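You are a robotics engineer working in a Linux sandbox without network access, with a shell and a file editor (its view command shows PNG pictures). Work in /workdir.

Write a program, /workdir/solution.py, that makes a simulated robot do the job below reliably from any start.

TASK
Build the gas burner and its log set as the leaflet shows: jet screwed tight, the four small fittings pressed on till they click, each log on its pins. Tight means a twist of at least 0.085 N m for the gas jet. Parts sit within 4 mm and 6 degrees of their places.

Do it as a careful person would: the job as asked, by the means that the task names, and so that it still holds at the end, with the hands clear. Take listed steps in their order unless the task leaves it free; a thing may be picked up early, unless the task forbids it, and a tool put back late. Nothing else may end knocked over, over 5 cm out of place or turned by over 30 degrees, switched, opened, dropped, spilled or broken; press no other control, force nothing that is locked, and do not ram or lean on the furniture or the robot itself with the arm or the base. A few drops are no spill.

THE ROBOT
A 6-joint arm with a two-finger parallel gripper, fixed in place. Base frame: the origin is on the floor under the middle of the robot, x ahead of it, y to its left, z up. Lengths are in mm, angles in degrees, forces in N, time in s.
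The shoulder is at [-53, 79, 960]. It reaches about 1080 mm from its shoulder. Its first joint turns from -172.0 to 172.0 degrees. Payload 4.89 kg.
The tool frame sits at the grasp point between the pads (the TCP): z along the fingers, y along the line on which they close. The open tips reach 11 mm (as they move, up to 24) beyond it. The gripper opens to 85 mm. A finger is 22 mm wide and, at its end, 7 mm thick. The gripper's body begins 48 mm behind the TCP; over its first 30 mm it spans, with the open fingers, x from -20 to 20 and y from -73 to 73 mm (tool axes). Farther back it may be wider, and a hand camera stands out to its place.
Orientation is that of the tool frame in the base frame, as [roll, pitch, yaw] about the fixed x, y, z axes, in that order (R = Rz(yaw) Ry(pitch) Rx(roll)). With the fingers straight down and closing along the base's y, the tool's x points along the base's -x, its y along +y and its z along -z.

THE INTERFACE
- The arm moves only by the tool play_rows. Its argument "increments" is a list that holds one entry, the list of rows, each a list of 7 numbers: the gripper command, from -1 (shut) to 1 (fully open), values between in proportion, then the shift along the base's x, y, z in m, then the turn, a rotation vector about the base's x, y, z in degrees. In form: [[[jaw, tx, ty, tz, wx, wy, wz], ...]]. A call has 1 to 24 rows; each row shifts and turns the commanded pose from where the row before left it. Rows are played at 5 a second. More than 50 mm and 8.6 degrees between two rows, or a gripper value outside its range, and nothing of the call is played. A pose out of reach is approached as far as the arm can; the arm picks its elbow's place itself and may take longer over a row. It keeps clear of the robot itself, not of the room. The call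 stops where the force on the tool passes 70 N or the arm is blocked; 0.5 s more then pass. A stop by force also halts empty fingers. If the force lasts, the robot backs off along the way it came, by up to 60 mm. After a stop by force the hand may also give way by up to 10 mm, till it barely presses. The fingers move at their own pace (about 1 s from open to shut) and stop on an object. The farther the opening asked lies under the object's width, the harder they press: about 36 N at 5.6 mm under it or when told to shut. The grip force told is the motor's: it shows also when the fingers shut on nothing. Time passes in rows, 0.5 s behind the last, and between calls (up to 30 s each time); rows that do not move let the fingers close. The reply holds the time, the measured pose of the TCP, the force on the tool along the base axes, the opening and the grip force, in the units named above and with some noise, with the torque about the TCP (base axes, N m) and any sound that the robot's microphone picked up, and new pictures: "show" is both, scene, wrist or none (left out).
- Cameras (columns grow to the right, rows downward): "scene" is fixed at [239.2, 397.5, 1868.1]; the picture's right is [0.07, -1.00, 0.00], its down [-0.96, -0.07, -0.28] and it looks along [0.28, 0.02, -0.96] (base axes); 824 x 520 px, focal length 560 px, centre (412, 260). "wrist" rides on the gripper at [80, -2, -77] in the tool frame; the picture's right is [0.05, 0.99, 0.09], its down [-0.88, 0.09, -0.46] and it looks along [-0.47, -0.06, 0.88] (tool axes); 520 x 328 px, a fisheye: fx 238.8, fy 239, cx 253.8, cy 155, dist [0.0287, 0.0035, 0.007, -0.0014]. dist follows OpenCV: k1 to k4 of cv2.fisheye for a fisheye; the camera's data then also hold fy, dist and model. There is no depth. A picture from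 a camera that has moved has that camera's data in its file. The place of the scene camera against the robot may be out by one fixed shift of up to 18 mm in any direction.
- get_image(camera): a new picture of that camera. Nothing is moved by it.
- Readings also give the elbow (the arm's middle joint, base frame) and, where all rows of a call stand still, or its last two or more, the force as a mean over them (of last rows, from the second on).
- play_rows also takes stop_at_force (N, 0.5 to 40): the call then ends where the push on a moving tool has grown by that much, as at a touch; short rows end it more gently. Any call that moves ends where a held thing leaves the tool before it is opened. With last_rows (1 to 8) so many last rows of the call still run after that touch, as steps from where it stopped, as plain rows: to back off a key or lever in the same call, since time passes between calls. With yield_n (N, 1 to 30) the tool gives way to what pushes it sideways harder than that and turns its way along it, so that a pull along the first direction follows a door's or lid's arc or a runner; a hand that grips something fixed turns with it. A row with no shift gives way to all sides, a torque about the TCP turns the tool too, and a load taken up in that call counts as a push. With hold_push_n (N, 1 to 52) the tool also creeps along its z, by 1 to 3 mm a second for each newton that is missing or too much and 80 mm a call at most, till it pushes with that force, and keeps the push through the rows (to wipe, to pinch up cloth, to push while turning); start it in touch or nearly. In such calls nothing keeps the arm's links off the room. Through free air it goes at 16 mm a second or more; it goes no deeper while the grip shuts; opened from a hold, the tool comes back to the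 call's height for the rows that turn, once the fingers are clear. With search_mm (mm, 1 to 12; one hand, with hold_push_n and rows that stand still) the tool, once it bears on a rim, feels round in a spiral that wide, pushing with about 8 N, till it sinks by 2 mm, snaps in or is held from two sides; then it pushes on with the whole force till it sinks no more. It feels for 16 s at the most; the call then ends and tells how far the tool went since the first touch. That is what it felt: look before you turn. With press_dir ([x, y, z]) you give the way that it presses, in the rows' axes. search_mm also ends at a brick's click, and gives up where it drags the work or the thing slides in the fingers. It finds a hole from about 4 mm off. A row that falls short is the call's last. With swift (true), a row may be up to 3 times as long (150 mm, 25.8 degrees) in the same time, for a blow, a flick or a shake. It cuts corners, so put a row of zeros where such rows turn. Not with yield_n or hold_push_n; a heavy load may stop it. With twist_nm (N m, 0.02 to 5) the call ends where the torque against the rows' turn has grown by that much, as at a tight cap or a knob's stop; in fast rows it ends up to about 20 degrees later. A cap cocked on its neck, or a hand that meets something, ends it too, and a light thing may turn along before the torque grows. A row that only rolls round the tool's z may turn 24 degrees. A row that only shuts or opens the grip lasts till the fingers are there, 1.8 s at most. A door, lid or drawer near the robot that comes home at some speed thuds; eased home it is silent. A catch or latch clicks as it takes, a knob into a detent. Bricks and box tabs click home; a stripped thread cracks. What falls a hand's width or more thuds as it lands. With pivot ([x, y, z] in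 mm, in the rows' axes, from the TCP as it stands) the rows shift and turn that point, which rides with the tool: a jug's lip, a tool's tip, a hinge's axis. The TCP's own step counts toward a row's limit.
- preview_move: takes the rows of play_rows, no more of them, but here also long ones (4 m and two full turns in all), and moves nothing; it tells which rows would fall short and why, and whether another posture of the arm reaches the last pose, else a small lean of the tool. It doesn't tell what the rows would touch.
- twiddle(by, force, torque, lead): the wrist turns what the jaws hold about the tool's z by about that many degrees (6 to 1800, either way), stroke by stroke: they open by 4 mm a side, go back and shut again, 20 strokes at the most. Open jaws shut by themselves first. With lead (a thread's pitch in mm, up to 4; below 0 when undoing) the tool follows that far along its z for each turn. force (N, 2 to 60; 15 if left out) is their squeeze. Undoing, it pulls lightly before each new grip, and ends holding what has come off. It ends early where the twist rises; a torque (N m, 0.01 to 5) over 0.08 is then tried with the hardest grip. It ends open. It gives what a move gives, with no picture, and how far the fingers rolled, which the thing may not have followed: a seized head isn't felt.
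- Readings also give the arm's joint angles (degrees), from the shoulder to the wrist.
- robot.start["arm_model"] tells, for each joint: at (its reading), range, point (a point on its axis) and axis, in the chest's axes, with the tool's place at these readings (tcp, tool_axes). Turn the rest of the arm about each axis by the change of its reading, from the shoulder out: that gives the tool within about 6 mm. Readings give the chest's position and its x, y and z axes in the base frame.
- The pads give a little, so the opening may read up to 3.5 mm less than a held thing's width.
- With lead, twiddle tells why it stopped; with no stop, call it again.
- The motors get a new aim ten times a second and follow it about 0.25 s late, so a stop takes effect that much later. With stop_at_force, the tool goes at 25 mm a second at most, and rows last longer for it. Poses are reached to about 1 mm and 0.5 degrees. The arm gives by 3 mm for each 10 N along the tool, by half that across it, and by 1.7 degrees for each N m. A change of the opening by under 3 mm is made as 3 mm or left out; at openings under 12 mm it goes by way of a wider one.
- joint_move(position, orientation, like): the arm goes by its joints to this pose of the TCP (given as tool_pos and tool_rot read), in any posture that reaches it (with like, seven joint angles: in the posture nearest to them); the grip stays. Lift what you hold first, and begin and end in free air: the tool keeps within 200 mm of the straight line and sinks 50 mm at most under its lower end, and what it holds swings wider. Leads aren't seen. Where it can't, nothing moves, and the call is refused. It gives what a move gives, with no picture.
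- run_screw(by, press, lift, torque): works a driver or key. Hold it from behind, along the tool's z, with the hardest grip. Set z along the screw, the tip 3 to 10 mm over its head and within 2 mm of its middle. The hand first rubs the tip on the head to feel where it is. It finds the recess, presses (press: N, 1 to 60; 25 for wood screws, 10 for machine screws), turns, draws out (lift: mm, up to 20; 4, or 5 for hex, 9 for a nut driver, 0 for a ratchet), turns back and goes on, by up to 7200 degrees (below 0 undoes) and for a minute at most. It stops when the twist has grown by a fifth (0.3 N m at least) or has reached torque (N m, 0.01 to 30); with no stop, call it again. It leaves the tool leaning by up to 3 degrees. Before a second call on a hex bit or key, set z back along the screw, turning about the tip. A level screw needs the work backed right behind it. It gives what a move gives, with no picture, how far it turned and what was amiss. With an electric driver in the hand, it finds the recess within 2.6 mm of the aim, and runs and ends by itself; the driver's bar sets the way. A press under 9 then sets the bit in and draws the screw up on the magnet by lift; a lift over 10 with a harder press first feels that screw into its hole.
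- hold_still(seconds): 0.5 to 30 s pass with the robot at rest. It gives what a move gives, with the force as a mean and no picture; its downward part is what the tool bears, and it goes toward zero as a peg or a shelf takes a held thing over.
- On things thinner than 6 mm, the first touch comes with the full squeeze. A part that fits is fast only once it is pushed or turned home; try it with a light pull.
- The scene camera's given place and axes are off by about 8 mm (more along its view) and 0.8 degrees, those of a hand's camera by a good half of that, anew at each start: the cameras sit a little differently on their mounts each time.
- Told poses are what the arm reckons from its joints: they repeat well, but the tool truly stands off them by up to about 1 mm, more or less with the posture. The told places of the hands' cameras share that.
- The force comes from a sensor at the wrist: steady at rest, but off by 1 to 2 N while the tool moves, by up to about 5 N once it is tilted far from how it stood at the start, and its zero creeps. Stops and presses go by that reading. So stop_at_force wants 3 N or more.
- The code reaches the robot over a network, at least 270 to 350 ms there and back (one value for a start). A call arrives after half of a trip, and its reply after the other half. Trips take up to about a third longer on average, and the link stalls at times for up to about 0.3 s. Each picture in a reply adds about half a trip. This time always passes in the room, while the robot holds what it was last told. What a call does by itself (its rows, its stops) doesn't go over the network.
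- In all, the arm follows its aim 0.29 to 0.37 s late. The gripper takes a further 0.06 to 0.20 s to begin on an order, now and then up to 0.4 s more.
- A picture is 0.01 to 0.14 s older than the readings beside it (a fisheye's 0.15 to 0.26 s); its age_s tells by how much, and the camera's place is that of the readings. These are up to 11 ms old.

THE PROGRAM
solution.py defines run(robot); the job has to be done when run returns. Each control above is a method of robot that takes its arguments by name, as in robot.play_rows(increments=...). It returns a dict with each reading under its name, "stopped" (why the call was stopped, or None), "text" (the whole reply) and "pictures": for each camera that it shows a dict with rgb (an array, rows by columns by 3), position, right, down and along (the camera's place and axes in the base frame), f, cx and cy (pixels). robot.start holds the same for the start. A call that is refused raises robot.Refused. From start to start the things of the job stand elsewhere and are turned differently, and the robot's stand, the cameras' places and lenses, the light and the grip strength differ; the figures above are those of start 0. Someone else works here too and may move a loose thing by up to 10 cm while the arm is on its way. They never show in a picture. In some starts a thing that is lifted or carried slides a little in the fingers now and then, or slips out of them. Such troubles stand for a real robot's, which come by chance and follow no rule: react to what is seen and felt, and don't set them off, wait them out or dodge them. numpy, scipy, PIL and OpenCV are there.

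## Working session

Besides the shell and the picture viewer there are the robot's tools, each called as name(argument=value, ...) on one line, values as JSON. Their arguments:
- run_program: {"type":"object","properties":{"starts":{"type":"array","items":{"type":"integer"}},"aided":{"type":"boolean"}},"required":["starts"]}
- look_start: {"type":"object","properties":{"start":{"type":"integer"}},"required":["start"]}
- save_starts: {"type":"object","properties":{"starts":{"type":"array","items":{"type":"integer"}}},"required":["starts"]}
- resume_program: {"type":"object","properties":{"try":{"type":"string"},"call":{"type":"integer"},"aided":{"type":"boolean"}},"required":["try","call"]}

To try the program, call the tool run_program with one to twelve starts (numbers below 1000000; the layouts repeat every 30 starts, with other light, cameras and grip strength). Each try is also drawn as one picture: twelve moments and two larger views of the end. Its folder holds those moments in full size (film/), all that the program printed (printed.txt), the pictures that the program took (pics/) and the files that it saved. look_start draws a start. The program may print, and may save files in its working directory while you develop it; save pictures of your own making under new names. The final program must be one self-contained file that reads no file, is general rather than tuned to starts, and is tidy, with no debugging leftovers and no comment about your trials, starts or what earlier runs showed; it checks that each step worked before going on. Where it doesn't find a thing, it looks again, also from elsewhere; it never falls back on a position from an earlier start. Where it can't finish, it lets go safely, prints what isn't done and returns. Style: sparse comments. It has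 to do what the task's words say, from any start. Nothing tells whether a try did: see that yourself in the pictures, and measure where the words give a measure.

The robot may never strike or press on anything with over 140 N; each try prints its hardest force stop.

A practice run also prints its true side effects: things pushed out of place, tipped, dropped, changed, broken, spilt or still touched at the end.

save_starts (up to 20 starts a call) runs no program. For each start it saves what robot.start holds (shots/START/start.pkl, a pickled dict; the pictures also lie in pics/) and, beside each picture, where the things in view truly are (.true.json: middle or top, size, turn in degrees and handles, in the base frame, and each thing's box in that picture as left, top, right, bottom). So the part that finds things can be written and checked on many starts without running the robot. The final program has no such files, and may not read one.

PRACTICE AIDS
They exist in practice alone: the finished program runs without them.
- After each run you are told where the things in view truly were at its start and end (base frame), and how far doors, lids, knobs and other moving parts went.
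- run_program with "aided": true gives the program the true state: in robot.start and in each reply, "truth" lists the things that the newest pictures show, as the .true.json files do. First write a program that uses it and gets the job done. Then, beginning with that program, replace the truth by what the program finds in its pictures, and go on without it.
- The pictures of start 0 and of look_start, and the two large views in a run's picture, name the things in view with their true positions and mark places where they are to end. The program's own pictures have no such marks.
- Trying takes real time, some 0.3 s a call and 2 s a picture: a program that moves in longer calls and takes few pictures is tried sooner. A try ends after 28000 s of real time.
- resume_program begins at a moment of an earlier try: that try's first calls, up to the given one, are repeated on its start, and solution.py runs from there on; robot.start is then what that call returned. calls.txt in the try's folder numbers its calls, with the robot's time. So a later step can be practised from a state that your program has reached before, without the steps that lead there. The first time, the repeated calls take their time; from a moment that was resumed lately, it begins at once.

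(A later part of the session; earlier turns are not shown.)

View /workdir/dev/v.png

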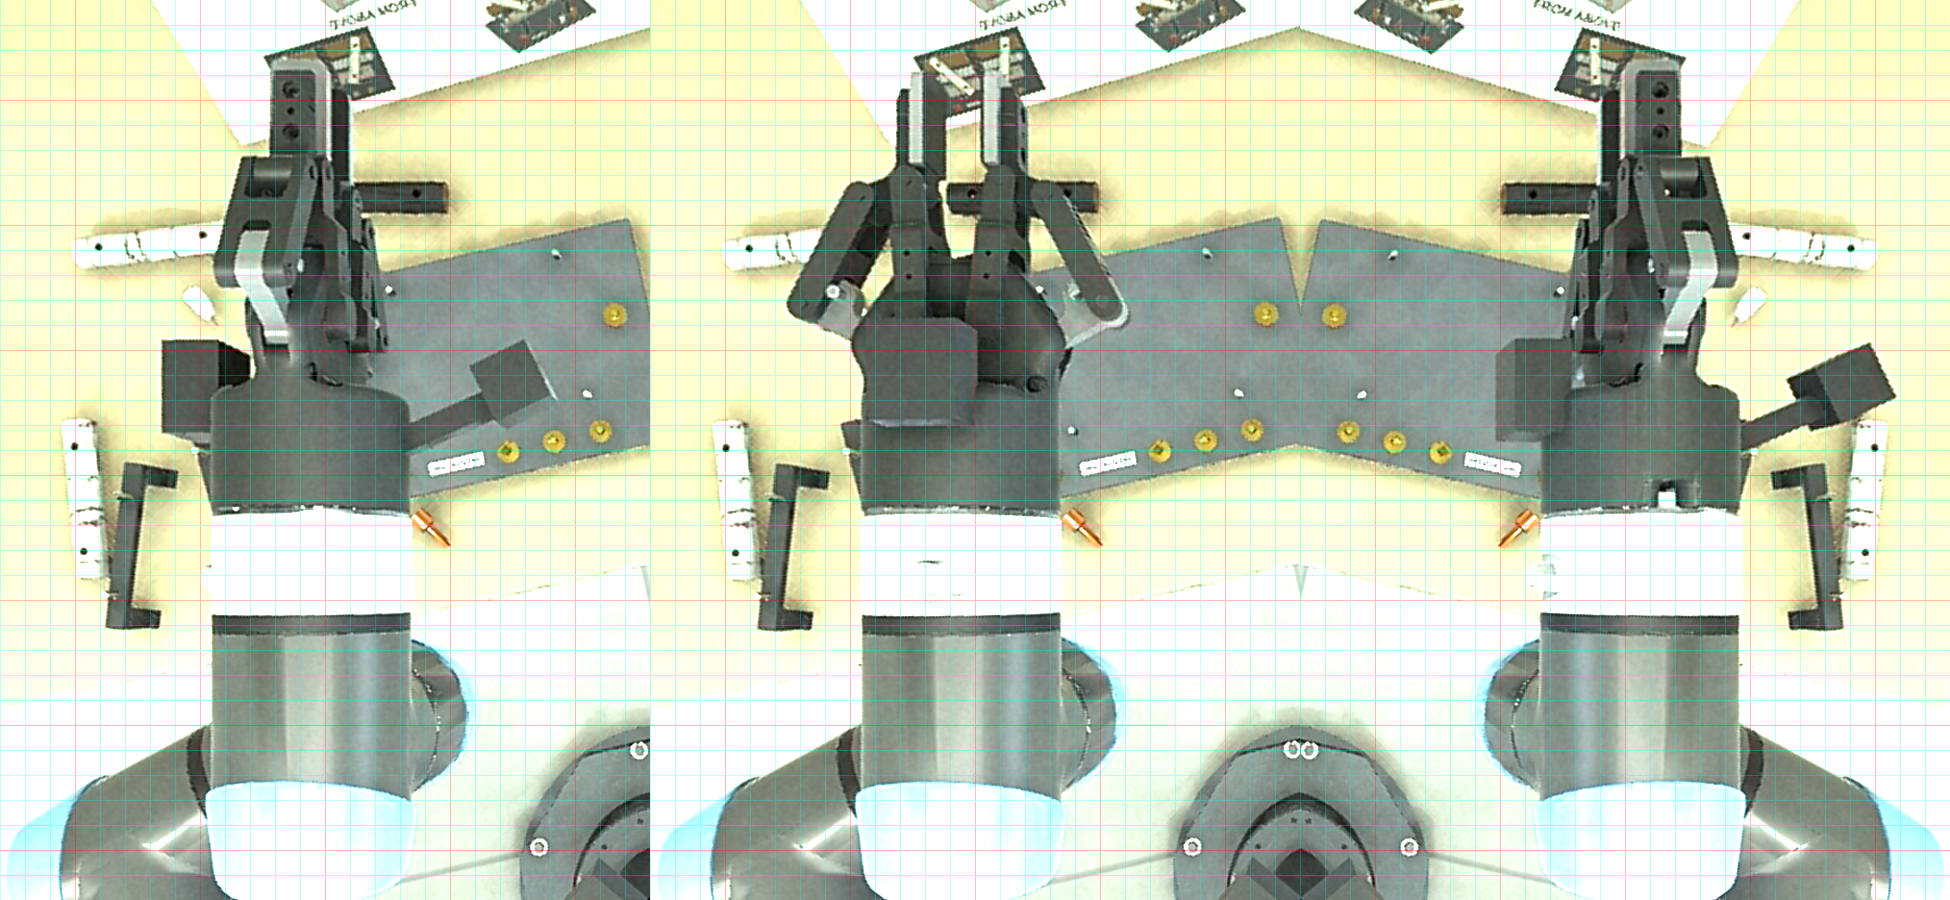

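```bash
mkdir -p /workdir/dev/src; cd /workdir/dev/src; cat > 01_geometry.py <<'E'
"""Builds the gas log burner: jet, burner bar, four fittings, two grate bars, five logs.

Lengths are in mm and angles in degrees; a pose is a 4 x 4 matrix in the base frame.
"""
import itertools
from functools import lru_cache

import cv2
import numpy as np
from scipy.spatial import ConvexHull
from scipy.spatial.transform import Rotation

norm = np.linalg.norm
UP = np.array([0.0, 0.0, 1.0])


class Trouble(Exception):
    """A step did not work."""


# ---------------------------------------------------------------- poses

def unit(v):
    v = np.asarray(v, float)
    return v / np.maximum(norm(v, axis=-1, keepdims=True), 1e-12)


def turn(vector):
    return cv2.Rodrigues(np.radians(np.asarray(vector, float)))[0]


def turn_vector(R):
    return Rotation.from_matrix(R).as_rotvec(degrees=True)


def rx(a):
    return turn((a, 0, 0))


def ry(a):
    return turn((0, a, 0))


def rz(a):
    return turn((0, 0, a))


def pose(p=(0, 0, 0), R=np.eye(3)):
    T = np.eye(4)
    T[:3, :3], T[:3, 3] = R, p
    return T


def inverse(T):
    return pose(-T[:3, :3].T @ T[:3, 3], T[:3, :3].T)


def apply(T, points):
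    return np.asarray(points, float) @ T[:3, :3].T + T[:3, 3]


def twist(x):
    return pose(x[:3], turn(x[3:6]))


def shifted(T, d):
    return pose(T[:3, 3] + d, T[:3, :3])


def bearing(v):
    return np.degrees(np.arctan2(v[1], v[0]))


def heading(a):
    return rz(a)[:, 0]


def angle_between(a, b):
    return np.degrees(np.arccos(np.clip(unit(a) @ unit(b), -1, 1)))


def wrap(a, period=360):
    return (a + period / 2) % period - period / 2


E
cat > 02_models.py <<'E'
# ---------------------------------------------------------------- shapes of the kit

class Solid:
    """A convex piece of one material."""

    def __init__(self, tone, points):
        self.tone, self.points = tone, np.array(points, float)
        hull = ConvexHull(self.points)
        self.faces = self.points[hull.simplices]
        distinct = np.unique(np.round(hull.equations, 4), axis=0, return_index=True)[1]
        self.planes = hull.equations[distinct]
        self.box = np.array([self.points.min(0), self.points.max(0)])
        self.middle = self.box.mean(0)
        self.radius = norm(self.points - self.middle, axis=1).max()


class Shape:
    def __init__(self, *solids):
        self.solids = solids
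        self.points = np.vstack([s.points for s in solids])
        self.box = np.array([self.points.min(0), self.points.max(0)])
        self.middle = self.box.mean(0)
        self.radius = norm(self.points - self.middle, axis=1).max()
        self._skin = None

    def skin(self):
        """Points all over the surface."""
        if self._skin is None:
            step = 3.0 if self.radius < 200 else 8.0
            points = []
            for a, b, c in np.vstack([s.faces for s in self.solids]):
                n = int(max(norm(a - b), norm(b - c), norm(c - a)) / step) + 1
                i, j = np.nonzero(np.add.outer(np.arange(n + 1), np.arange(n + 1)) <= n)
                points.append(a + np.outer(i / n, b - a) + np.outer(j / n, c - a))
            points = np.vstack(points)
            self._skin = points[np.unique(np.floor(points / step), axis=0, return_index=True)[1]]
        return self._skin


def block(tone, xs, ys, zs):
    return Solid(tone, list(itertools.product(xs, ys, zs)))


def lathe(tone, profile, at=(0, 0), sides=24):
    angles = (np.arange(sides) + 0.5) * 2 * np.pi / sides
    return Solid(tone, [(at[0] + r * np.cos(a), at[1] + r * np.sin(a), z)
                        for r, z in profile for a in angles])


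def rod(tone, r, low, high, at=(0, 0), sides=24):
    return lathe(tone, [(r, low), (r, high)], at, sides)


def log_shape(tone, half, r, axis, top, hole, pins=()):
    angles = np.arange(32) * np.pi / 16
    body = Solid(tone, [(x, r * np.cos(a), np.clip(axis + min(r, 21.4) * np.sin(a), 0, top))
                        for x in (-half, half) for a in angles])
    holes = [rod('hole', 3.75, top - 1, top + 0.1, (x, 0)) for x in (-hole, hole)]
    return Shape(body, *holes, *[rod('pin', 2.8, top, top + 15, (x, 0), 12) for x in pins])


def grate_shape():
    solids = [block('iron', (-76.6, 76.6), (-8.7, 8.7), (45.5, 55))]
    for s in (-1, 1):
        solids += [block('iron', (s * 59.3, s * 76.7), (-8.5, 8.5), (5.6, 45.5)),
                   block('iron', (s * 59.3, s * 76.7), (-15.6, 15.6), (0, 5.6)),
                   rod('pin', 3.0, 55, 77.5, (s * 45, 0), 12)]
    return Shape(*solids)


def bar_shape():
    return Shape(block('steel', (-107, 112.5), (-12.8, 12.8), (4, 20.5)),
                 block('shine', (-107, 112.5), (-11.5, 11.5), (20.5, 22)),
                 rod('steel', 14.4, 0, 20, (-122, 0)),
                 rod('shine', 14.2, 20, 21, (-122, 0)),
                 block('shine', (112.5, 130.7), (-8.7, 8.7), (10, 12)),
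                 rod('hole', 3.7, 11.5, 12.1, (122, 0)))


DECK = 16.0
SPINE = 17.5
STUDS = {'pilot hood': -85, 'spark electrode': -40, 'flame sensor': 5, 'igniter button': 110}
STUD_ROW = -86.4


def pan_shape():
    solids = [block('pan', (-154.4, 154.4), (-106.9, 106.9), (0, DECK)),
              block('label', (29.9, 82.1), (-92, -80.8), (DECK, DECK + 0.3)),
              rod('brass', 12, DECK, 22.2, (-122, SPINE), 6),
              rod('brass', 3.4, 22.2, 30, (-122, SPINE), 12),
              rod('pin', 7.9, DECK, 38, (122, SPINE)),
              rod('pin', 2.8, 38, 50, (122, SPINE), 12)]
    for x in STUDS.values():
        solids += [rod('brass', 10.4, DECK, 20.2, (x, STUD_ROW)),
                   rod('brass', 3, 20.2, 30, (x, STUD_ROW), 12)]
    for x, y in itertools.product((-80, 80), (-68, 68)):
        solids.append(rod('pin', 2.8, DECK, 30, (x, SPINE + y), 12))
    return Shape(*solids)


SHAPES = {
    'burner pan': pan_shape(),
    'leaflet': Shape(Solid('paper', [(x, y, z) for x in (-210, 210)
                                     for y, z in ((0, 0), (135, 265), (138, 263), (4, 0))])),
    'gas jet': Shape(rod('brass', 10.3, 0, 12.2, sides=6),
                     lathe('brass', [(6, 12.2), (6, 16), (2.8, 19)])),
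    'burner bar': bar_shape(),
    'pilot hood': Shape(lathe('brass', [(8.3, 0), (8.3, 15.3), (5, 19.2)]),
                        rod('brass', 4.9, 19.2, 27.8),
                        lathe('brass', [(8.8, 27.8), (8.8, 30.4), (2.5, 36)])),
    'spark electrode': Shape(lathe('white', [(8.4, 0), (8.4, 18), (5.4, 28.6)]),
                             rod('pin', 1.1, 28.6, 40, sides=8)),
    'flame sensor': Shape(lathe('copper', [(8.3, 0), (8.3, 14.7), (4.2, 17.7)]),
                          lathe('copper', [(4.2, 17.7), (4.2, 36), (1.8, 44)])),
    'igniter button': Shape(lathe('red', [(11.8, 0), (11.8, 18.2), (9.3, 21.2)])),
    'grate bar': grate_shape(),
    'oak log': log_shape('oak', 139.7, 23, 14.6, 34.2, 80, (-100, 0, 100)),
    'ash log': log_shape('ash', 114.8, 20, 15, 34.2, 80, (-58, 0, 58)),
    'birch log': log_shape('white', 74.6, 14.3, 10.8, 24.2, 49.7),
    'charred log': log_shape('iron', 69.8, 14.4, 10.8, 24.2, 45),
}


class Thing:
    def __init__(self, name, T):
        self.name, self.shape, self.T = name, SHAPES[name], T

    def middle(self):
        return apply(self.T, self.shape.middle)


# ---------------------------------------------------------------- shape of the hand

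def tip_reach(width):
    """How far the fingertips reach beyond the TCP."""
    return np.sqrt(57.5 ** 2 - (width / 2 - 5.6) ** 2) - 33


@lru_cache(None)
def hand_boxes(width):
    """Low and high corners of the boxes that fill the hand; the last is the camera's."""
    z, h = tip_reach(width), width / 2
    boxes = []
    for s in (-1, 1):
        boxes += [((-11, s * h, z - 38), (11, s * (h + 7.5), z)),
                  ((-9, s * (h + 7.5), z - 38), (9, s * (h + 12.5), z - 6)),
                  ((-14, s * (h + 1), z - 62), (14, s * (h + 32), z - 38)),
                  ((-20, s * min(h + 1, 8), -88), (20, s * max(h + 32, 68), z - 62))]
    boxes += [((-20, -45, -106), (20, 45, -62)), ((-40, -40, -290), (40, 40, -104)),
              ((-60, -21, -125), (-20, 21, -85)), ((40, -20, -132), (102, 20, -82))]
    return np.sort(np.array(boxes, float), axis=1)


@lru_cache(None)
def hand_shape(width):
    return Shape(*[block('hand', *(box + [[-0.8], [0.8]]).T) for box in hand_boxes(width)[:-1]])


E
cat > 03_vision.py <<'E'
# ---------------------------------------------------------------- pictures and outline fitting

class View:
    """A picture, its camera, and the hand as it stood when it was taken."""

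    def __init__(self, picture, tool=None, width=85):
        self.rgb = picture['rgb']
        U, _, Vt = np.linalg.svd(np.array([picture['right'], picture['down'], picture['along']]).T)
        self.told = self.T = pose(picture['position'], U @ Vt)
        self.f = np.array([picture['f'], picture.get('fy', picture['f'])])
        self.c = np.array([picture['cx'], picture['cy']])
        self.k = picture['dist'] if picture.get('model') == 'fisheye' else None
        self.tool = tool
        self.hand = [] if tool is None else [(hand_shape(round(width)), tool)]
        r, g, b = cv2.split(self.rgb.astype(np.float32))
        self.channels = cv2.GaussianBlur(np.dstack([(r + g + b) / 3, 1.2 * (r - g), (r + g) / 2 - b]),
                                         (0, 0), 0.5)

    def bulge(self, angle):
        a = angle * angle
        return 1 + a * (self.k[0] + a * (self.k[1] + a * (self.k[2] + a * self.k[3])))

    def pixels(self, local):
        if self.k is None:
            return local[..., :2] / np.maximum(local[..., 2:], 1e-3) * self.f + self.c
        r = np.hypot(local[..., 0], local[..., 1]) + 1e-9
        angle = np.minimum(np.arctan2(r, local[..., 2]), 1.5)
        return local[..., :2] * (angle * self.bulge(angle) / r)[..., None] * self.f + self.c

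    def project(self, points):
        return self.pixels(apply(inverse(self.T), points))

    def rays(self, uv):
        m = (np.asarray(uv, float) - self.c) / self.f
        if self.k is None:
            return unit(np.concatenate([m, np.ones_like(m[..., :1])], -1)) @ self.T[:3, :3].T
        r = angle = norm(m, axis=-1, keepdims=True) + 1e-9
        for _ in range(6):
            angle = r / self.bulge(angle)
        return np.concatenate([m * np.sin(angle) / r, np.cos(angle)], -1) @ self.T[:3, :3].T

    def inside(self, uv, margin=5):
        rows, cols = self.rgb.shape[:2]
        ok = (uv >= margin).all(-1) & (uv[..., 0] < cols - 1 - margin) & (uv[..., 1] < rows - 1 - margin)
        if self.k is not None:
            ok &= norm(uv - (cols / 2, rows / 2), axis=-1) < 0.52 * cols
        return ok


def sample(image, uv, mode=cv2.INTER_LINEAR):
    uv = np.asarray(uv, np.float32)
    return cv2.remap(image, uv[..., 0], uv[..., 1], mode, borderMode=cv2.BORDER_REPLICATE)


def cast(scene, origin, rays):
    """Index of the first solid that each ray meets, or -1."""
    nearest, first, k = np.full(len(rays), np.inf), np.full(len(rays), -1), 0
    for shape, T in scene:
        o, d = (origin - T[:3, 3]) @ T[:3, :3], rays @ T[:3, :3]
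        for solid in shape.solids:
            to = solid.middle - o
            along = d @ to
            i = np.nonzero((to @ to - along ** 2 < solid.radius ** 2) & (along > -solid.radius))[0]
            if len(i):
                slope = d[i] @ solid.planes[:, :3].T
                t = -(solid.planes[:, :3] @ o + solid.planes[:, 3]) / np.where(slope == 0, 1e-9, slope)
                enter = np.where(slope < 0, t, -np.inf).max(1)
                leave = np.where(slope >= 0, t, np.inf).min(1)
                hit = (enter < leave) & (enter > 0) & (enter < nearest[i])
                nearest[i[hit]], first[i[hit]] = enter[hit], k
            k += 1
    return first


def outline(view, shape, T, others=()):
    """Visible outline of a shape: points in its own frame, their pixels and outward normals."""
    eye = apply(inverse(T), view.T[:3, 3])
    rows = [np.zeros((0, 7))]
    for k, solid in enumerate(shape.solids):
        d = unit(solid.points - eye)
        ahead = unit(d.mean(0))
        if (d @ ahead).min() < 0.05:
            continue
        side = unit(np.cross(ahead, (0.3, 0.5, 0.81)))
        flat = np.c_[d @ side, d @ np.cross(ahead, side)] / (d @ ahead)[:, None]
        i = cv2.convexHull(np.float32(flat * 1000), returnPoints=False)[:, 0]
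        j = np.roll(i, -1)
        length = norm(d[i] - d[j], axis=1) * view.f[0] + 1e-9
        ends = np.r_[0, np.cumsum(length)]
        step = 1.5 if ends[-1] < 300 else 4.0
        at = np.arange(step / 2, ends[-1], step)
        e = np.searchsorted(ends, at, side='right') - 1
        a, b = solid.points[i[e]], solid.points[j[e]]
        t = (at - ends[e]) / length[e]
        wa, wb = (1 - t) * norm(b - eye, axis=1), t * norm(a - eye, axis=1)
        out = unit(np.cross(a - eye, b - eye))
        out *= -np.sign(out @ ahead)[:, None]
        rows.append(np.c_[a + (b - a) * (wb / (wa + wb))[:, None], out, np.full(len(e), k)])
    rows = np.vstack(rows)
    points, out, origin = apply(T, rows[:, :3]), rows[:, 3:6] @ T[:3, :3].T, view.T[:3, 3]
    uv, rays = view.project(points), unit(points - origin)
    scene = [(shape, T), *others, *view.hand]
    tones = np.array([s.tone for part, _ in scene for s in part.solids] + ['table'])
    inner = cast(scene, origin, unit(rays - out * 0.5 / view.f[0]))
    outer = cast(scene, origin, unit(rays + out / view.f[0]))
    ok = view.inside(uv) & (inner == rows[:, 6]) & (tones[inner] != tones[outer]) & (tones[outer] != 'hand')
    normals = unit(view.project(points + 0.1 * out) - uv)
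    return rows[ok, :3], uv[ok], normals[ok], tones[inner[ok]]


def find_edges(view, uv, normals, tones, reach):
    """Offset along each normal of the likeliest edge, and its contrast."""
    steps = np.arange(-reach - 1.5, reach + 1.6, 0.5)
    profile = sample(view.channels, uv[:, None] + normals[:, None] * steps[:, None], cv2.INTER_CUBIC)
    change = profile[:, 3:] - profile[:, :-3]
    contrast = norm(change, axis=2)
    hole = tones == 'hole'
    contrast[hole] = np.maximum(change[hole, :, 0], 0) * 60 / (profile[hole, :, 0].max(1, keepdims=True) + 10)
    at = (steps[3:] + steps[:-3]) / 2
    mid = contrast[:, 1:-1]
    worth = mid * (mid >= contrast[:, :-2]) * (mid > contrast[:, 2:]) * np.exp(-0.6 * (at[1:-1] / reach) ** 2)
    row, j = np.arange(len(uv)), worth.argmax(1) + 1
    a, b, c = contrast[row, j - 1], contrast[row, j], contrast[row, j + 1]
    found = worth.max(1) > 0
    offset = at[j] + 0.25 * (a - c) / np.minimum(a - 2 * b + c, -1e-6)
    return np.where(found, offset, reach), np.where(found, b, 0)


def fit_outline(place, spread, shape, views, others=(), reaches=(5, 3, 2, 1.5)):
    """Adjusts parameters x until the shape's outline lies on the edges in the pictures.

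    place(x, view) gives the camera's and the shape's pose; spread tells how far x may stray from zero.
    Returns x and the share of the outline that lies on an edge.
    """
    spread = np.array(spread, float)
    x, agree = np.zeros(len(spread)), 0.0
    for reach in reaches:
        marks = []
        for view in views:
            view.T, T = place(x, view)
            points, uv, normals, tones = outline(view, shape, T, others)
            if len(points):
                offset, contrast = find_edges(view, uv, normals, tones, reach)
                marks.append((view, points, uv + normals * offset[:, None], normals,
                              np.clip((contrast - 4) / 25, 0, 1)))
        if not marks:
            return x, 0.0

        def misses(y):
            out = []
            for view, points, target, normals, _ in marks:
                camera, T = place(y, view)
                out.append(((view.pixels(apply(inverse(camera) @ T, points)) - target) * normals).sum(1))
            return np.concatenate(out)

        weight, miss = np.concatenate([m[4] for m in marks]), misses(x)
        slope = np.array([misses(x + 0.01 * e) - miss for e in np.eye(len(x))]).T / 0.01
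        step = np.zeros(len(x))
        for scale in np.geomspace(reach / 2, max(0.35, reach / 6), 8):
            w = weight / (1 + ((miss + slope @ step) / scale) ** 2)
            step = -np.linalg.solve(slope.T @ (slope * w[:, None]) + np.diag(spread ** -2),
                                    slope.T @ (w * miss) + x / spread ** 2)
        x = x + step
        agree = np.mean((abs(miss + slope @ step) < 0.8) & (weight > 0.15))
    return x, agree


def fit_pose(shape, T, views, spread, others=(), axes=np.eye(3), reaches=(5, 3, 2, 1.5), about=None):
    """Refines a pose; spread limits its shifts and turns along the given axes."""
    frame = pose(apply(T, shape.middle) if about is None else about, axes)
    local = inverse(frame) @ T
    x, agree = fit_outline(lambda y, view: (view.T, frame @ twist(y) @ local),
                           spread, shape, views, others, reaches)
    return frame @ twist(x) @ local, agree


def calibrate(pan, views, mount, others=(), reaches=(9, 7, 5, 4, 3, 2, 1.5, 1.5)):
    """Finds the pan's pose together with the error of the hand camera's told place."""
    def place(x, view):
        return view.told @ mount @ twist(x[4:]), pan @ pose(x[:3], rz(x[3]))

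    x, agree = fit_outline(place, [20, 20, 20, 5, 4, 4, 4, 0.8, 0.8, 0.8],
                           SHAPES['burner pan'], views, others, reaches)
    return pan @ pose(x[:3], rz(x[3])), mount @ twist(x[4:]), agree


E
cat > 04_arm.py <<'E'
# ---------------------------------------------------------------- the arm

SHOULDER = np.array([60.0, 0.0, 960.0])
UPPER_ARM, FOREARM, SIDE_STEP, WRIST_LINK, TOOL_LENGTH = 425.0, 392.0, 134.0, 100.0, 242.0
STRETCH, FOLD = 814.0, 230.0


def posture(T):
    """Base turn, wrist radius, TCP height and the three wrist angles that give a tool pose."""
    wrist = T[:3, 3] - TOOL_LENGTH * T[:3, 2] - SHOULDER
    base = bearing(wrist) - np.degrees(np.arcsin(min(1, SIDE_STEP / norm(wrist[:2]))))
    out, left = heading(base), heading(base + 90)
    link = unit(np.cross(T[:3, 2], left))
    spin = np.degrees(np.arctan2(T[:3, 1] @ link, -T[:3, 0] @ link))
    return np.array([base, (wrist - WRIST_LINK * link) @ out, T[2, 3],
                     np.degrees(np.arctan2(link[2], link @ out)), angle_between(T[:3, 2], left), spin])


def linkage(q):
    """Tool axes and the three wrist joints' places, from the forearm on, of a posture."""
    base, radius, height, lift, swing, spin = q
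    R = rz(base) @ ry(-lift) @ rx(swing - 90) @ ry(180) @ rz(spin)
    link = rz(base) @ ry(-lift)[:, 0]
    first = SHOULDER + radius * heading(base)
    first[2] = height - TOOL_LENGTH * R[2, 2] - WRIST_LINK * link[2]
    second = first + SIDE_STEP * heading(base + 90)
    return R, np.array([first, second, second + WRIST_LINK * link])


def tool_pose(q):
    """The tool pose of a posture, drawn in as far as the arm's length asks."""
    rise = linkage(q)[1][0, 2] - SHOULDER[2]
    R, joints = linkage([q[0], min(q[1], np.sqrt(max(STRETCH ** 2 - rise ** 2, 0))), *q[2:]])
    return pose(joints[2] + TOOL_LENGTH * R[:, 2], R)


def reachable(T):
    q = posture(T)
    span = norm(linkage(q)[1][0] - SHOULDER)
    return FOLD < span <= STRETCH + 0.01 and q[1] > 150 and abs(q[0]) < 168 and abs(q[5]) < 171 \
        and abs(q[3]) < 75 and 20 < q[4] < 160


def between(A, B, step=45.0, angle=8.0):
    """Poses along the straight way from A to B."""
    d, w = B[:3, 3] - A[:3, 3], turn_vector(B[:3, :3] @ A[:3, :3].T)
    n = max(1, int(np.ceil(max(norm(d) / step, norm(w) / angle))))
    return [pose(A[:3, 3] + d * k / n, turn(w * k / n) @ A[:3, :3]) for k in range(1, n + 1)]


def sweep(a, b):
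    """Poses along the even change from one posture to another."""
    change = abs(b - a) * (14, 1, 1, 6, 6, 5.5)
    n = max(1, int(np.ceil(norm(change) / 38)))
    return [tool_pose(a + (b - a) * k / n) for k in range(1, n + 1)]


class Arm:
    def __init__(self, robot):
        self.robot, self.opening, self.mount = robot, 85.0, np.eye(4)
        self.read(robot.start)
        picture = robot.start['pictures'].get('wrist') or robot.get_image(camera='wrist')['pictures']['wrist']
        self.camera = inverse(self.T) @ View(picture).told

    def read(self, reply):
        self.reply = reply
        self.T = pose(reply['tool_pos'], Rotation.from_euler('xyz', reply['tool_rot'], degrees=True).as_matrix())
        self.force, self.torque = np.array(reply['ft_force']), np.array(reply['ft_torque'])
        self.width = reply['width']
        return reply['stopped']

    def play(self, steps, **options):
        """Plays steps of shift and turn; returns why the arm stopped early, if it did."""
        jaw = float(np.clip(self.opening / 42.5 - 1, -1, 1))
        rows = [[jaw, *(float(v) / 1000 for v in s[:3]), *(float(v) for v in s[3:])] for s in steps]
        options.setdefault('show', 'none')
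        for k in range(0, len(rows), 24):
            stop = self.read(self.robot.play_rows(increments=[rows[k:k + 24]], **options))
            if stop:
                return stop
        return None

    def follow(self, poses, **options):
        steps, last = [], self.T
        for target in poses:
            for T in between(last, target, 48.0, 8.4):
                steps.append([*(T[:3, 3] - last[:3, 3]), *turn_vector(T[:3, :3] @ last[:3, :3].T)])
                last = T
        return self.play(steps + [np.zeros(6)], **options)

    def line(self, T, step=20.0, **options):
        return self.follow(between(self.T, T, step, 5.0), **options)

    def trim(self, T):
        """Takes out what is left of the error, in the whole steps that the arm resolves."""
        for _ in range(3):
            d, w = T[:3, 3] - self.T[:3, 3], turn_vector(T[:3, :3] @ self.T[:3, :3].T)
            step = np.r_[np.round(d) * (abs(d) > 0.62), np.round(2 * w) / 2 * (abs(w) > 0.3)]
            if not step.any():
                return
            n = int(max(norm(d) / 10, norm(w) / 3)) + 1
            self.play([step / n] * n + [np.zeros(6)])

    def slide(self, d, step, force=None):
        """A straight shift that ends early at a touch of the given force."""
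        n = max(1, int(np.ceil(norm(d) / step - 1e-6)))
        options = {'stop_at_force': force} if force else {}
        return self.play([np.r_[np.asarray(d) / n, 0, 0, 0]] * n, **options)

    def jaws(self, opening):
        self.opening = opening
        return self.play([np.zeros(6)] * 3)

    def look(self):
        view = View(self.robot.get_image(camera='wrist')['pictures']['wrist'], self.T, self.width)
        view.T = view.told @ self.mount
        return view

    def aimed(self, target, distance, R):
        """The tool pose with axes R whose camera looks at the target."""
        return pose(target - R @ (self.camera[:3, 3] + distance * self.camera[:3, 2]), R)


def hand_axes(side, pitch=0.0):
    """Fingers down with the camera toward the given bearing, then swung toward that side."""
    return rz(side) @ rx(180) @ ry(pitch)


# ---------------------------------------------------------------- clearance

def box_gap(boxes, points):
    """Least signed distance of the points from any of the boxes."""
    d = abs(points[:, None] - boxes.mean(1)) - (boxes[:, 1] - boxes[:, 0]) / 2
    return (norm(np.maximum(d, 0), axis=2) + np.minimum(d.max(2), 0)).min()


CORNERS = np.array(list(itertools.product((0, 1), repeat=3)))


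class Room:
    """The table top and what stands on it."""

    FAR = 40.0

    def __init__(self, table, things):
        self.table, self.things = table, things

    def box_clearance(self, boxes, T, floor=True):
        corners = apply(T, boxes[:, CORNERS, (0, 1, 2)].reshape(-1, 3))
        gap = min(self.FAR, corners[:, 2].min() - self.table) if floor else self.FAR
        back = inverse(T)
        for thing in self.things:
            if box_gap(boxes, apply(back, thing.middle())[None]) - thing.shape.radius > gap:
                continue
            skin = apply(back @ thing.T, thing.shape.skin())
            low, high = boxes[:, 0].min(0) - max(gap, 0), boxes[:, 1].max(0) + max(gap, 0)
            skin = skin[((skin > low) & (skin < high)).all(1)]
            if len(skin):
                gap = min(gap, box_gap(boxes, skin))
            if gap < 4:
                local, body = apply(inverse(thing.T), corners), thing.shape.solids[0]
                gap = min(gap, (local @ body.planes[:, :3].T + body.planes[:, 3]).max(1).min())
        return gap

    def arm_clearance(self, T):
        joints = linkage(posture(T))[1]
        balls = np.vstack([joints, (joints[0] + joints[1]) / 2, (joints[1] + joints[2]) / 2])
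        gap = min(self.FAR, balls[:, 2].min() - 65 - self.table)
        for thing in self.things:
            if norm(balls - thing.middle(), axis=1).min() - thing.shape.radius - 65 < gap:
                skin = apply(thing.T, thing.shape.skin()[::3])
                gap = min(gap, norm(skin[:, None] - balls, axis=2).min() - 65)
        return gap

    def clearance(self, T, width):
        return min(self.box_clearance(hand_boxes(round(width)), T), self.arm_clearance(T))


E
cd /workdir; cat > dev/build.sh <<'E'
#!/bin/bash
cd /workdir
cat dev/src/0*.py "$@" > solution.py
cat dev/src/0*.py > dev/sol.py
E
chmod +x dev/build.sh; dev/build.sh; python3 - <<'E'
import sys,time; sys.path.insert(0,'dev')
from sol import *
import pickle
T=pose([752.9,-196.8,1022.4],Rotation.from_euler('xyz',[-179.9,35.0,139.1],degrees=True).as_matrix())
q=posture(T); print(q,'exp -23.2 33.7 100.1 14.7'); print(np.round(tool_pose(q)-T,3))
S=pickle.load(open('runs/005_start0/shots.pkl','rb'))
vs=[View(s['pic'],pose(s['p'],s['R']),s['w']) for s in S]
t=time.time()
for idx in (list(range(33,44))+[15,16,19,20,31,32],[33,35,39,41,31,32,20,16],[33,19,20,16,17]):
    pan,m,ag=calibrate(pose([543,429,741],rz(-51)),[vs[i] for i in idx],np.eye(4)); print(pan[:3,3],bearing(pan[:,0]),m[:3,3],turn_vector(m[:3,:3]),ag,time.time()-t)
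for n,s in SHAPES.items(): print(n,len(s.skin()),end='; ')
print(time.time()-t)
E
```

```text
[ -23.13307082  499.22310635 1022.4          33.67002298  100.17679931
   14.71174086] exp -23.2 33.7 100.1 14.7
[[-4.6000e-02 -1.7400e-01  1.3900e-01  3.3597e+01]
 [ 2.0000e-02  7.4000e-02  3.2500e-01  7.8640e+01]
 [ 7.5000e-02  2.8400e-01  0.0000e+00 -0.0000e+00]
 [ 0.0000e+00  0.0000e+00  0.0000e+00  0.0000e+00]]
[540.90625896 431.42644796 738.00849461] -52.264142545518965 [ 1.65130637  3.3669267  -2.22900854] [-0.55525784  0.06787639 -0.1681693 ] 0.8293916609706083 0.949920654296875
[540.89721127 431.43159563 737.8127683 ] -52.27410000894532 [ 1.67278691  3.09145388 -2.12751951] [-0.57428807  0.07696314 -0.15366807] 0.8140782828282829 1.3881425857543945
[541.75321618 428.84516761 740.73482294] -51.7586657589907 [-0.11869976 -1.01237961 -4.73125731] [-1.15201346 -0.05277605 -0.74092891] 0.6220472440944882 1.6539051532745361
burner pan 17200; leaflet 3289; gas jet 168; burner bar 3234; pilot hood 259; spark electrode 224; flame sensor 240; igniter button 276; grate bar 1828; oak log 5264; ash log 4060; birch log 1830; charred log 1767; 2.190110445022583
```

```bash
cd /workdir && ls && ls dev dev/src runs && cat dev/build.sh && cat dev/src/01_geometry.py dev/src/02_models.py
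```

```text
dev
pics
runs
shots
solution.py
start0
dev:
build.sh
crop.py
ex1.py
ex2.py
ex3.py
fit.py
geo.py
lib0.py
m0.png
m1.png
m2.png
m3.png
m34.png
m4.png
m_big.py
m_pan.py
m_small.py
mont.py
pan0.pkl
reach.py
sol.py
src
t.png
t.py
tr.py
v.png
v1.png
view.py

dev/src:
01_geometry.py
02_models.py
03_vision.py
04_arm.py

runs:
002_start1
004_start5
005_start0
006_start0
007_start0
008_start0
#!/bin/bash
cd /workdir
cat dev/src/0*.py "$@" > solution.py
cat dev/src/0*.py > dev/sol.py
"""Builds the gas log burner: jet, burner bar, four fittings, two grate bars, five logs.

Lengths are in mm and angles in degrees; a pose is a 4 x 4 matrix in the base frame.
"""
import itertools
from functools import lru_cache

import cv2
import numpy as np
from scipy.spatial import ConvexHull
from scipy.spatial.transform import Rotation

norm = np.linalg.norm
UP = np.array([0.0, 0.0, 1.0])


class Trouble(Exception):
    """A step did not work."""


# ---------------------------------------------------------------- poses

def unit(v):
    v = np.asarray(v, float)
    return v / np.maximum(norm(v, axis=-1, keepdims=True), 1e-12)


def turn(vector):
    return cv2.Rodrigues(np.radians(np.asarray(vector, float)))[0]


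def turn_vector(R):
    return Rotation.from_matrix(R).as_rotvec(degrees=True)


def rx(a):
    return turn((a, 0, 0))


def ry(a):
    return turn((0, a, 0))


def rz(a):
    return turn((0, 0, a))


def pose(p=(0, 0, 0), R=np.eye(3)):
    T = np.eye(4)
    T[:3, :3], T[:3, 3] = R, p
    return T


def inverse(T):
    return pose(-T[:3, :3].T @ T[:3, 3], T[:3, :3].T)


def apply(T, points):
    return np.asarray(points, float) @ T[:3, :3].T + T[:3, 3]


def twist(x):
    return pose(x[:3], turn(x[3:6]))


def shifted(T, d):
    return pose(T[:3, 3] + d, T[:3, :3])


def bearing(v):
    return np.degrees(np.arctan2(v[1], v[0]))


def heading(a):
    return rz(a)[:, 0]


def angle_between(a, b):
    return np.degrees(np.arccos(np.clip(unit(a) @ unit(b), -1, 1)))


def wrap(a, period=360):
    return (a + period / 2) % period - period / 2


# ---------------------------------------------------------------- shapes of the kit

class Solid:
    """A convex piece of one material."""

    def __init__(self, tone, points):
        self.tone, self.points = tone, np.array(points, float)
        hull = ConvexHull(self.points)
        self.faces = self.points[hull.simplices]
        distinct = np.unique(np.round(hull.equations, 4), axis=0, return_index=True)[1]
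        self.planes = hull.equations[distinct]
        self.box = np.array([self.points.min(0), self.points.max(0)])
        self.middle = self.box.mean(0)
        self.radius = norm(self.points - self.middle, axis=1).max()


class Shape:
    def __init__(self, *solids):
        self.solids = solids
        self.points = np.vstack([s.points for s in solids])
        self.box = np.array([self.points.min(0), self.points.max(0)])
        self.middle = self.box.mean(0)
        self.radius = norm(self.points - self.middle, axis=1).max()
        self._skin = None

    def skin(self):
        """Points all over the surface."""
        if self._skin is None:
            step = 3.0 if self.radius < 200 else 8.0
            points = []
            for a, b, c in np.vstack([s.faces for s in self.solids]):
                n = int(max(norm(a - b), norm(b - c), norm(c - a)) / step) + 1
                i, j = np.nonzero(np.add.outer(np.arange(n + 1), np.arange(n + 1)) <= n)
                points.append(a + np.outer(i / n, b - a) + np.outer(j / n, c - a))
            points = np.vstack(points)
            self._skin = points[np.unique(np.floor(points / step), axis=0, return_index=True)[1]]
        return self._skin


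def block(tone, xs, ys, zs):
    return Solid(tone, list(itertools.product(xs, ys, zs)))


def lathe(tone, profile, at=(0, 0), sides=24):
    angles = (np.arange(sides) + 0.5) * 2 * np.pi / sides
    return Solid(tone, [(at[0] + r * np.cos(a), at[1] + r * np.sin(a), z)
                        for r, z in profile for a in angles])


def rod(tone, r, low, high, at=(0, 0), sides=24):
    return lathe(tone, [(r, low), (r, high)], at, sides)


def log_shape(tone, half, r, axis, top, hole, pins=()):
    angles = np.arange(32) * np.pi / 16
    body = Solid(tone, [(x, r * np.cos(a), np.clip(axis + min(r, 21.4) * np.sin(a), 0, top))
                        for x in (-half, half) for a in angles])
    holes = [rod('hole', 3.75, top - 1, top + 0.1, (x, 0)) for x in (-hole, hole)]
    return Shape(body, *holes, *[rod('pin', 2.8, top, top + 15, (x, 0), 12) for x in pins])


def grate_shape():
    solids = [block('iron', (-76.6, 76.6), (-8.7, 8.7), (45.5, 55))]
    for s in (-1, 1):
        solids += [block('iron', (s * 59.3, s * 76.7), (-8.5, 8.5), (5.6, 45.5)),
                   block('iron', (s * 59.3, s * 76.7), (-15.6, 15.6), (0, 5.6)),
                   rod('pin', 3.0, 55, 77.5, (s * 45, 0), 12)]
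    return Shape(*solids)


def bar_shape():
    return Shape(block('steel', (-107, 112.5), (-12.8, 12.8), (4, 20.5)),
                 block('shine', (-107, 112.5), (-11.5, 11.5), (20.5, 22)),
                 rod('steel', 14.4, 0, 20, (-122, 0)),
                 rod('shine', 14.2, 20, 21, (-122, 0)),
                 block('shine', (112.5, 130.7), (-8.7, 8.7), (10, 12)),
                 rod('hole', 3.7, 11.5, 12.1, (122, 0)))


DECK = 16.0
SPINE = 17.5
STUDS = {'pilot hood': -85, 'spark electrode': -40, 'flame sensor': 5, 'igniter button': 110}
STUD_ROW = -86.4


def pan_shape():
    solids = [block('pan', (-154.4, 154.4), (-106.9, 106.9), (0, DECK)),
              block('label', (29.9, 82.1), (-92, -80.8), (DECK, DECK + 0.3)),
              rod('brass', 12, DECK, 22.2, (-122, SPINE), 6),
              rod('brass', 3.4, 22.2, 30, (-122, SPINE), 12),
              rod('pin', 7.9, DECK, 38, (122, SPINE)),
              rod('pin', 2.8, 38, 50, (122, SPINE), 12)]
    for x in STUDS.values():
        solids += [rod('brass', 10.4, DECK, 20.2, (x, STUD_ROW)),
                   rod('brass', 3, 20.2, 30, (x, STUD_ROW), 12)]
    for x, y in itertools.product((-80, 80), (-68, 68)):
        solids.append(rod('pin', 2.8, DECK, 30, (x, SPINE + y), 12))
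    return Shape(*solids)


SHAPES = {
    'burner pan': pan_shape(),
    'leaflet': Shape(Solid('paper', [(x, y, z) for x in (-210, 210)
                                     for y, z in ((0, 0), (135, 265), (138, 263), (4, 0))])),
    'gas jet': Shape(rod('brass', 10.3, 0, 12.2, sides=6),
                     lathe('brass', [(6, 12.2), (6, 16), (2.8, 19)])),
    'burner bar': bar_shape(),
    'pilot hood': Shape(lathe('brass', [(8.3, 0), (8.3, 15.3), (5, 19.2)]),
                        rod('brass', 4.9, 19.2, 27.8),
                        lathe('brass', [(8.8, 27.8), (8.8, 30.4), (2.5, 36)])),
    'spark electrode': Shape(lathe('white', [(8.4, 0), (8.4, 18), (5.4, 28.6)]),
                             rod('pin', 1.1, 28.6, 40, sides=8)),
    'flame sensor': Shape(lathe('copper', [(8.3, 0), (8.3, 14.7), (4.2, 17.7)]),
                          lathe('copper', [(4.2, 17.7), (4.2, 36), (1.8, 44)])),
    'igniter button': Shape(lathe('red', [(11.8, 0), (11.8, 18.2), (9.3, 21.2)])),
    'grate bar': grate_shape(),
    'oak log': log_shape('oak', 139.7, 23, 14.6, 34.2, 80, (-100, 0, 100)),
    'ash log': log_shape('ash', 114.8, 20, 15, 34.2, 80, (-58, 0, 58)),
    'birch log': log_shape('white', 74.6, 14.3, 10.8, 24.2, 49.7),
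    'charred log': log_shape('iron', 69.8, 14.4, 10.8, 24.2, 45),
}


class Thing:
    def __init__(self, name, T):
        self.name, self.shape, self.T = name, SHAPES[name], T

    def middle(self):
        return apply(self.T, self.shape.middle)


# ---------------------------------------------------------------- shape of the hand

def tip_reach(width):
    """How far the fingertips reach beyond the TCP."""
    return np.sqrt(57.5 ** 2 - (width / 2 - 5.6) ** 2) - 33


@lru_cache(None)
def hand_boxes(width):
    """Low and high corners of the boxes that fill the hand; the last is the camera's."""
    z, h = tip_reach(width), width / 2
    boxes = []
    for s in (-1, 1):
        boxes += [((-11, s * h, z - 38), (11, s * (h + 7.5), z)),
                  ((-9, s * (h + 7.5), z - 38), (9, s * (h + 12.5), z - 6)),
                  ((-14, s * (h + 1), z - 62), (14, s * (h + 32), z - 38)),
                  ((-20, s * min(h + 1, 8), -88), (20, s * max(h + 32, 68), z - 62))]
    boxes += [((-20, -45, -106), (20, 45, -62)), ((-40, -40, -290), (40, 40, -104)),
              ((-60, -21, -125), (-20, 21, -85)), ((40, -20, -132), (102, 20, -82))]
    return np.sort(np.array(boxes, float), axis=1)


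@lru_cache(None)
def hand_shape(width):
    return Shape(*[block('hand', *(box + [[-0.8], [0.8]]).T) for box in hand_boxes(width)[:-1]])
```

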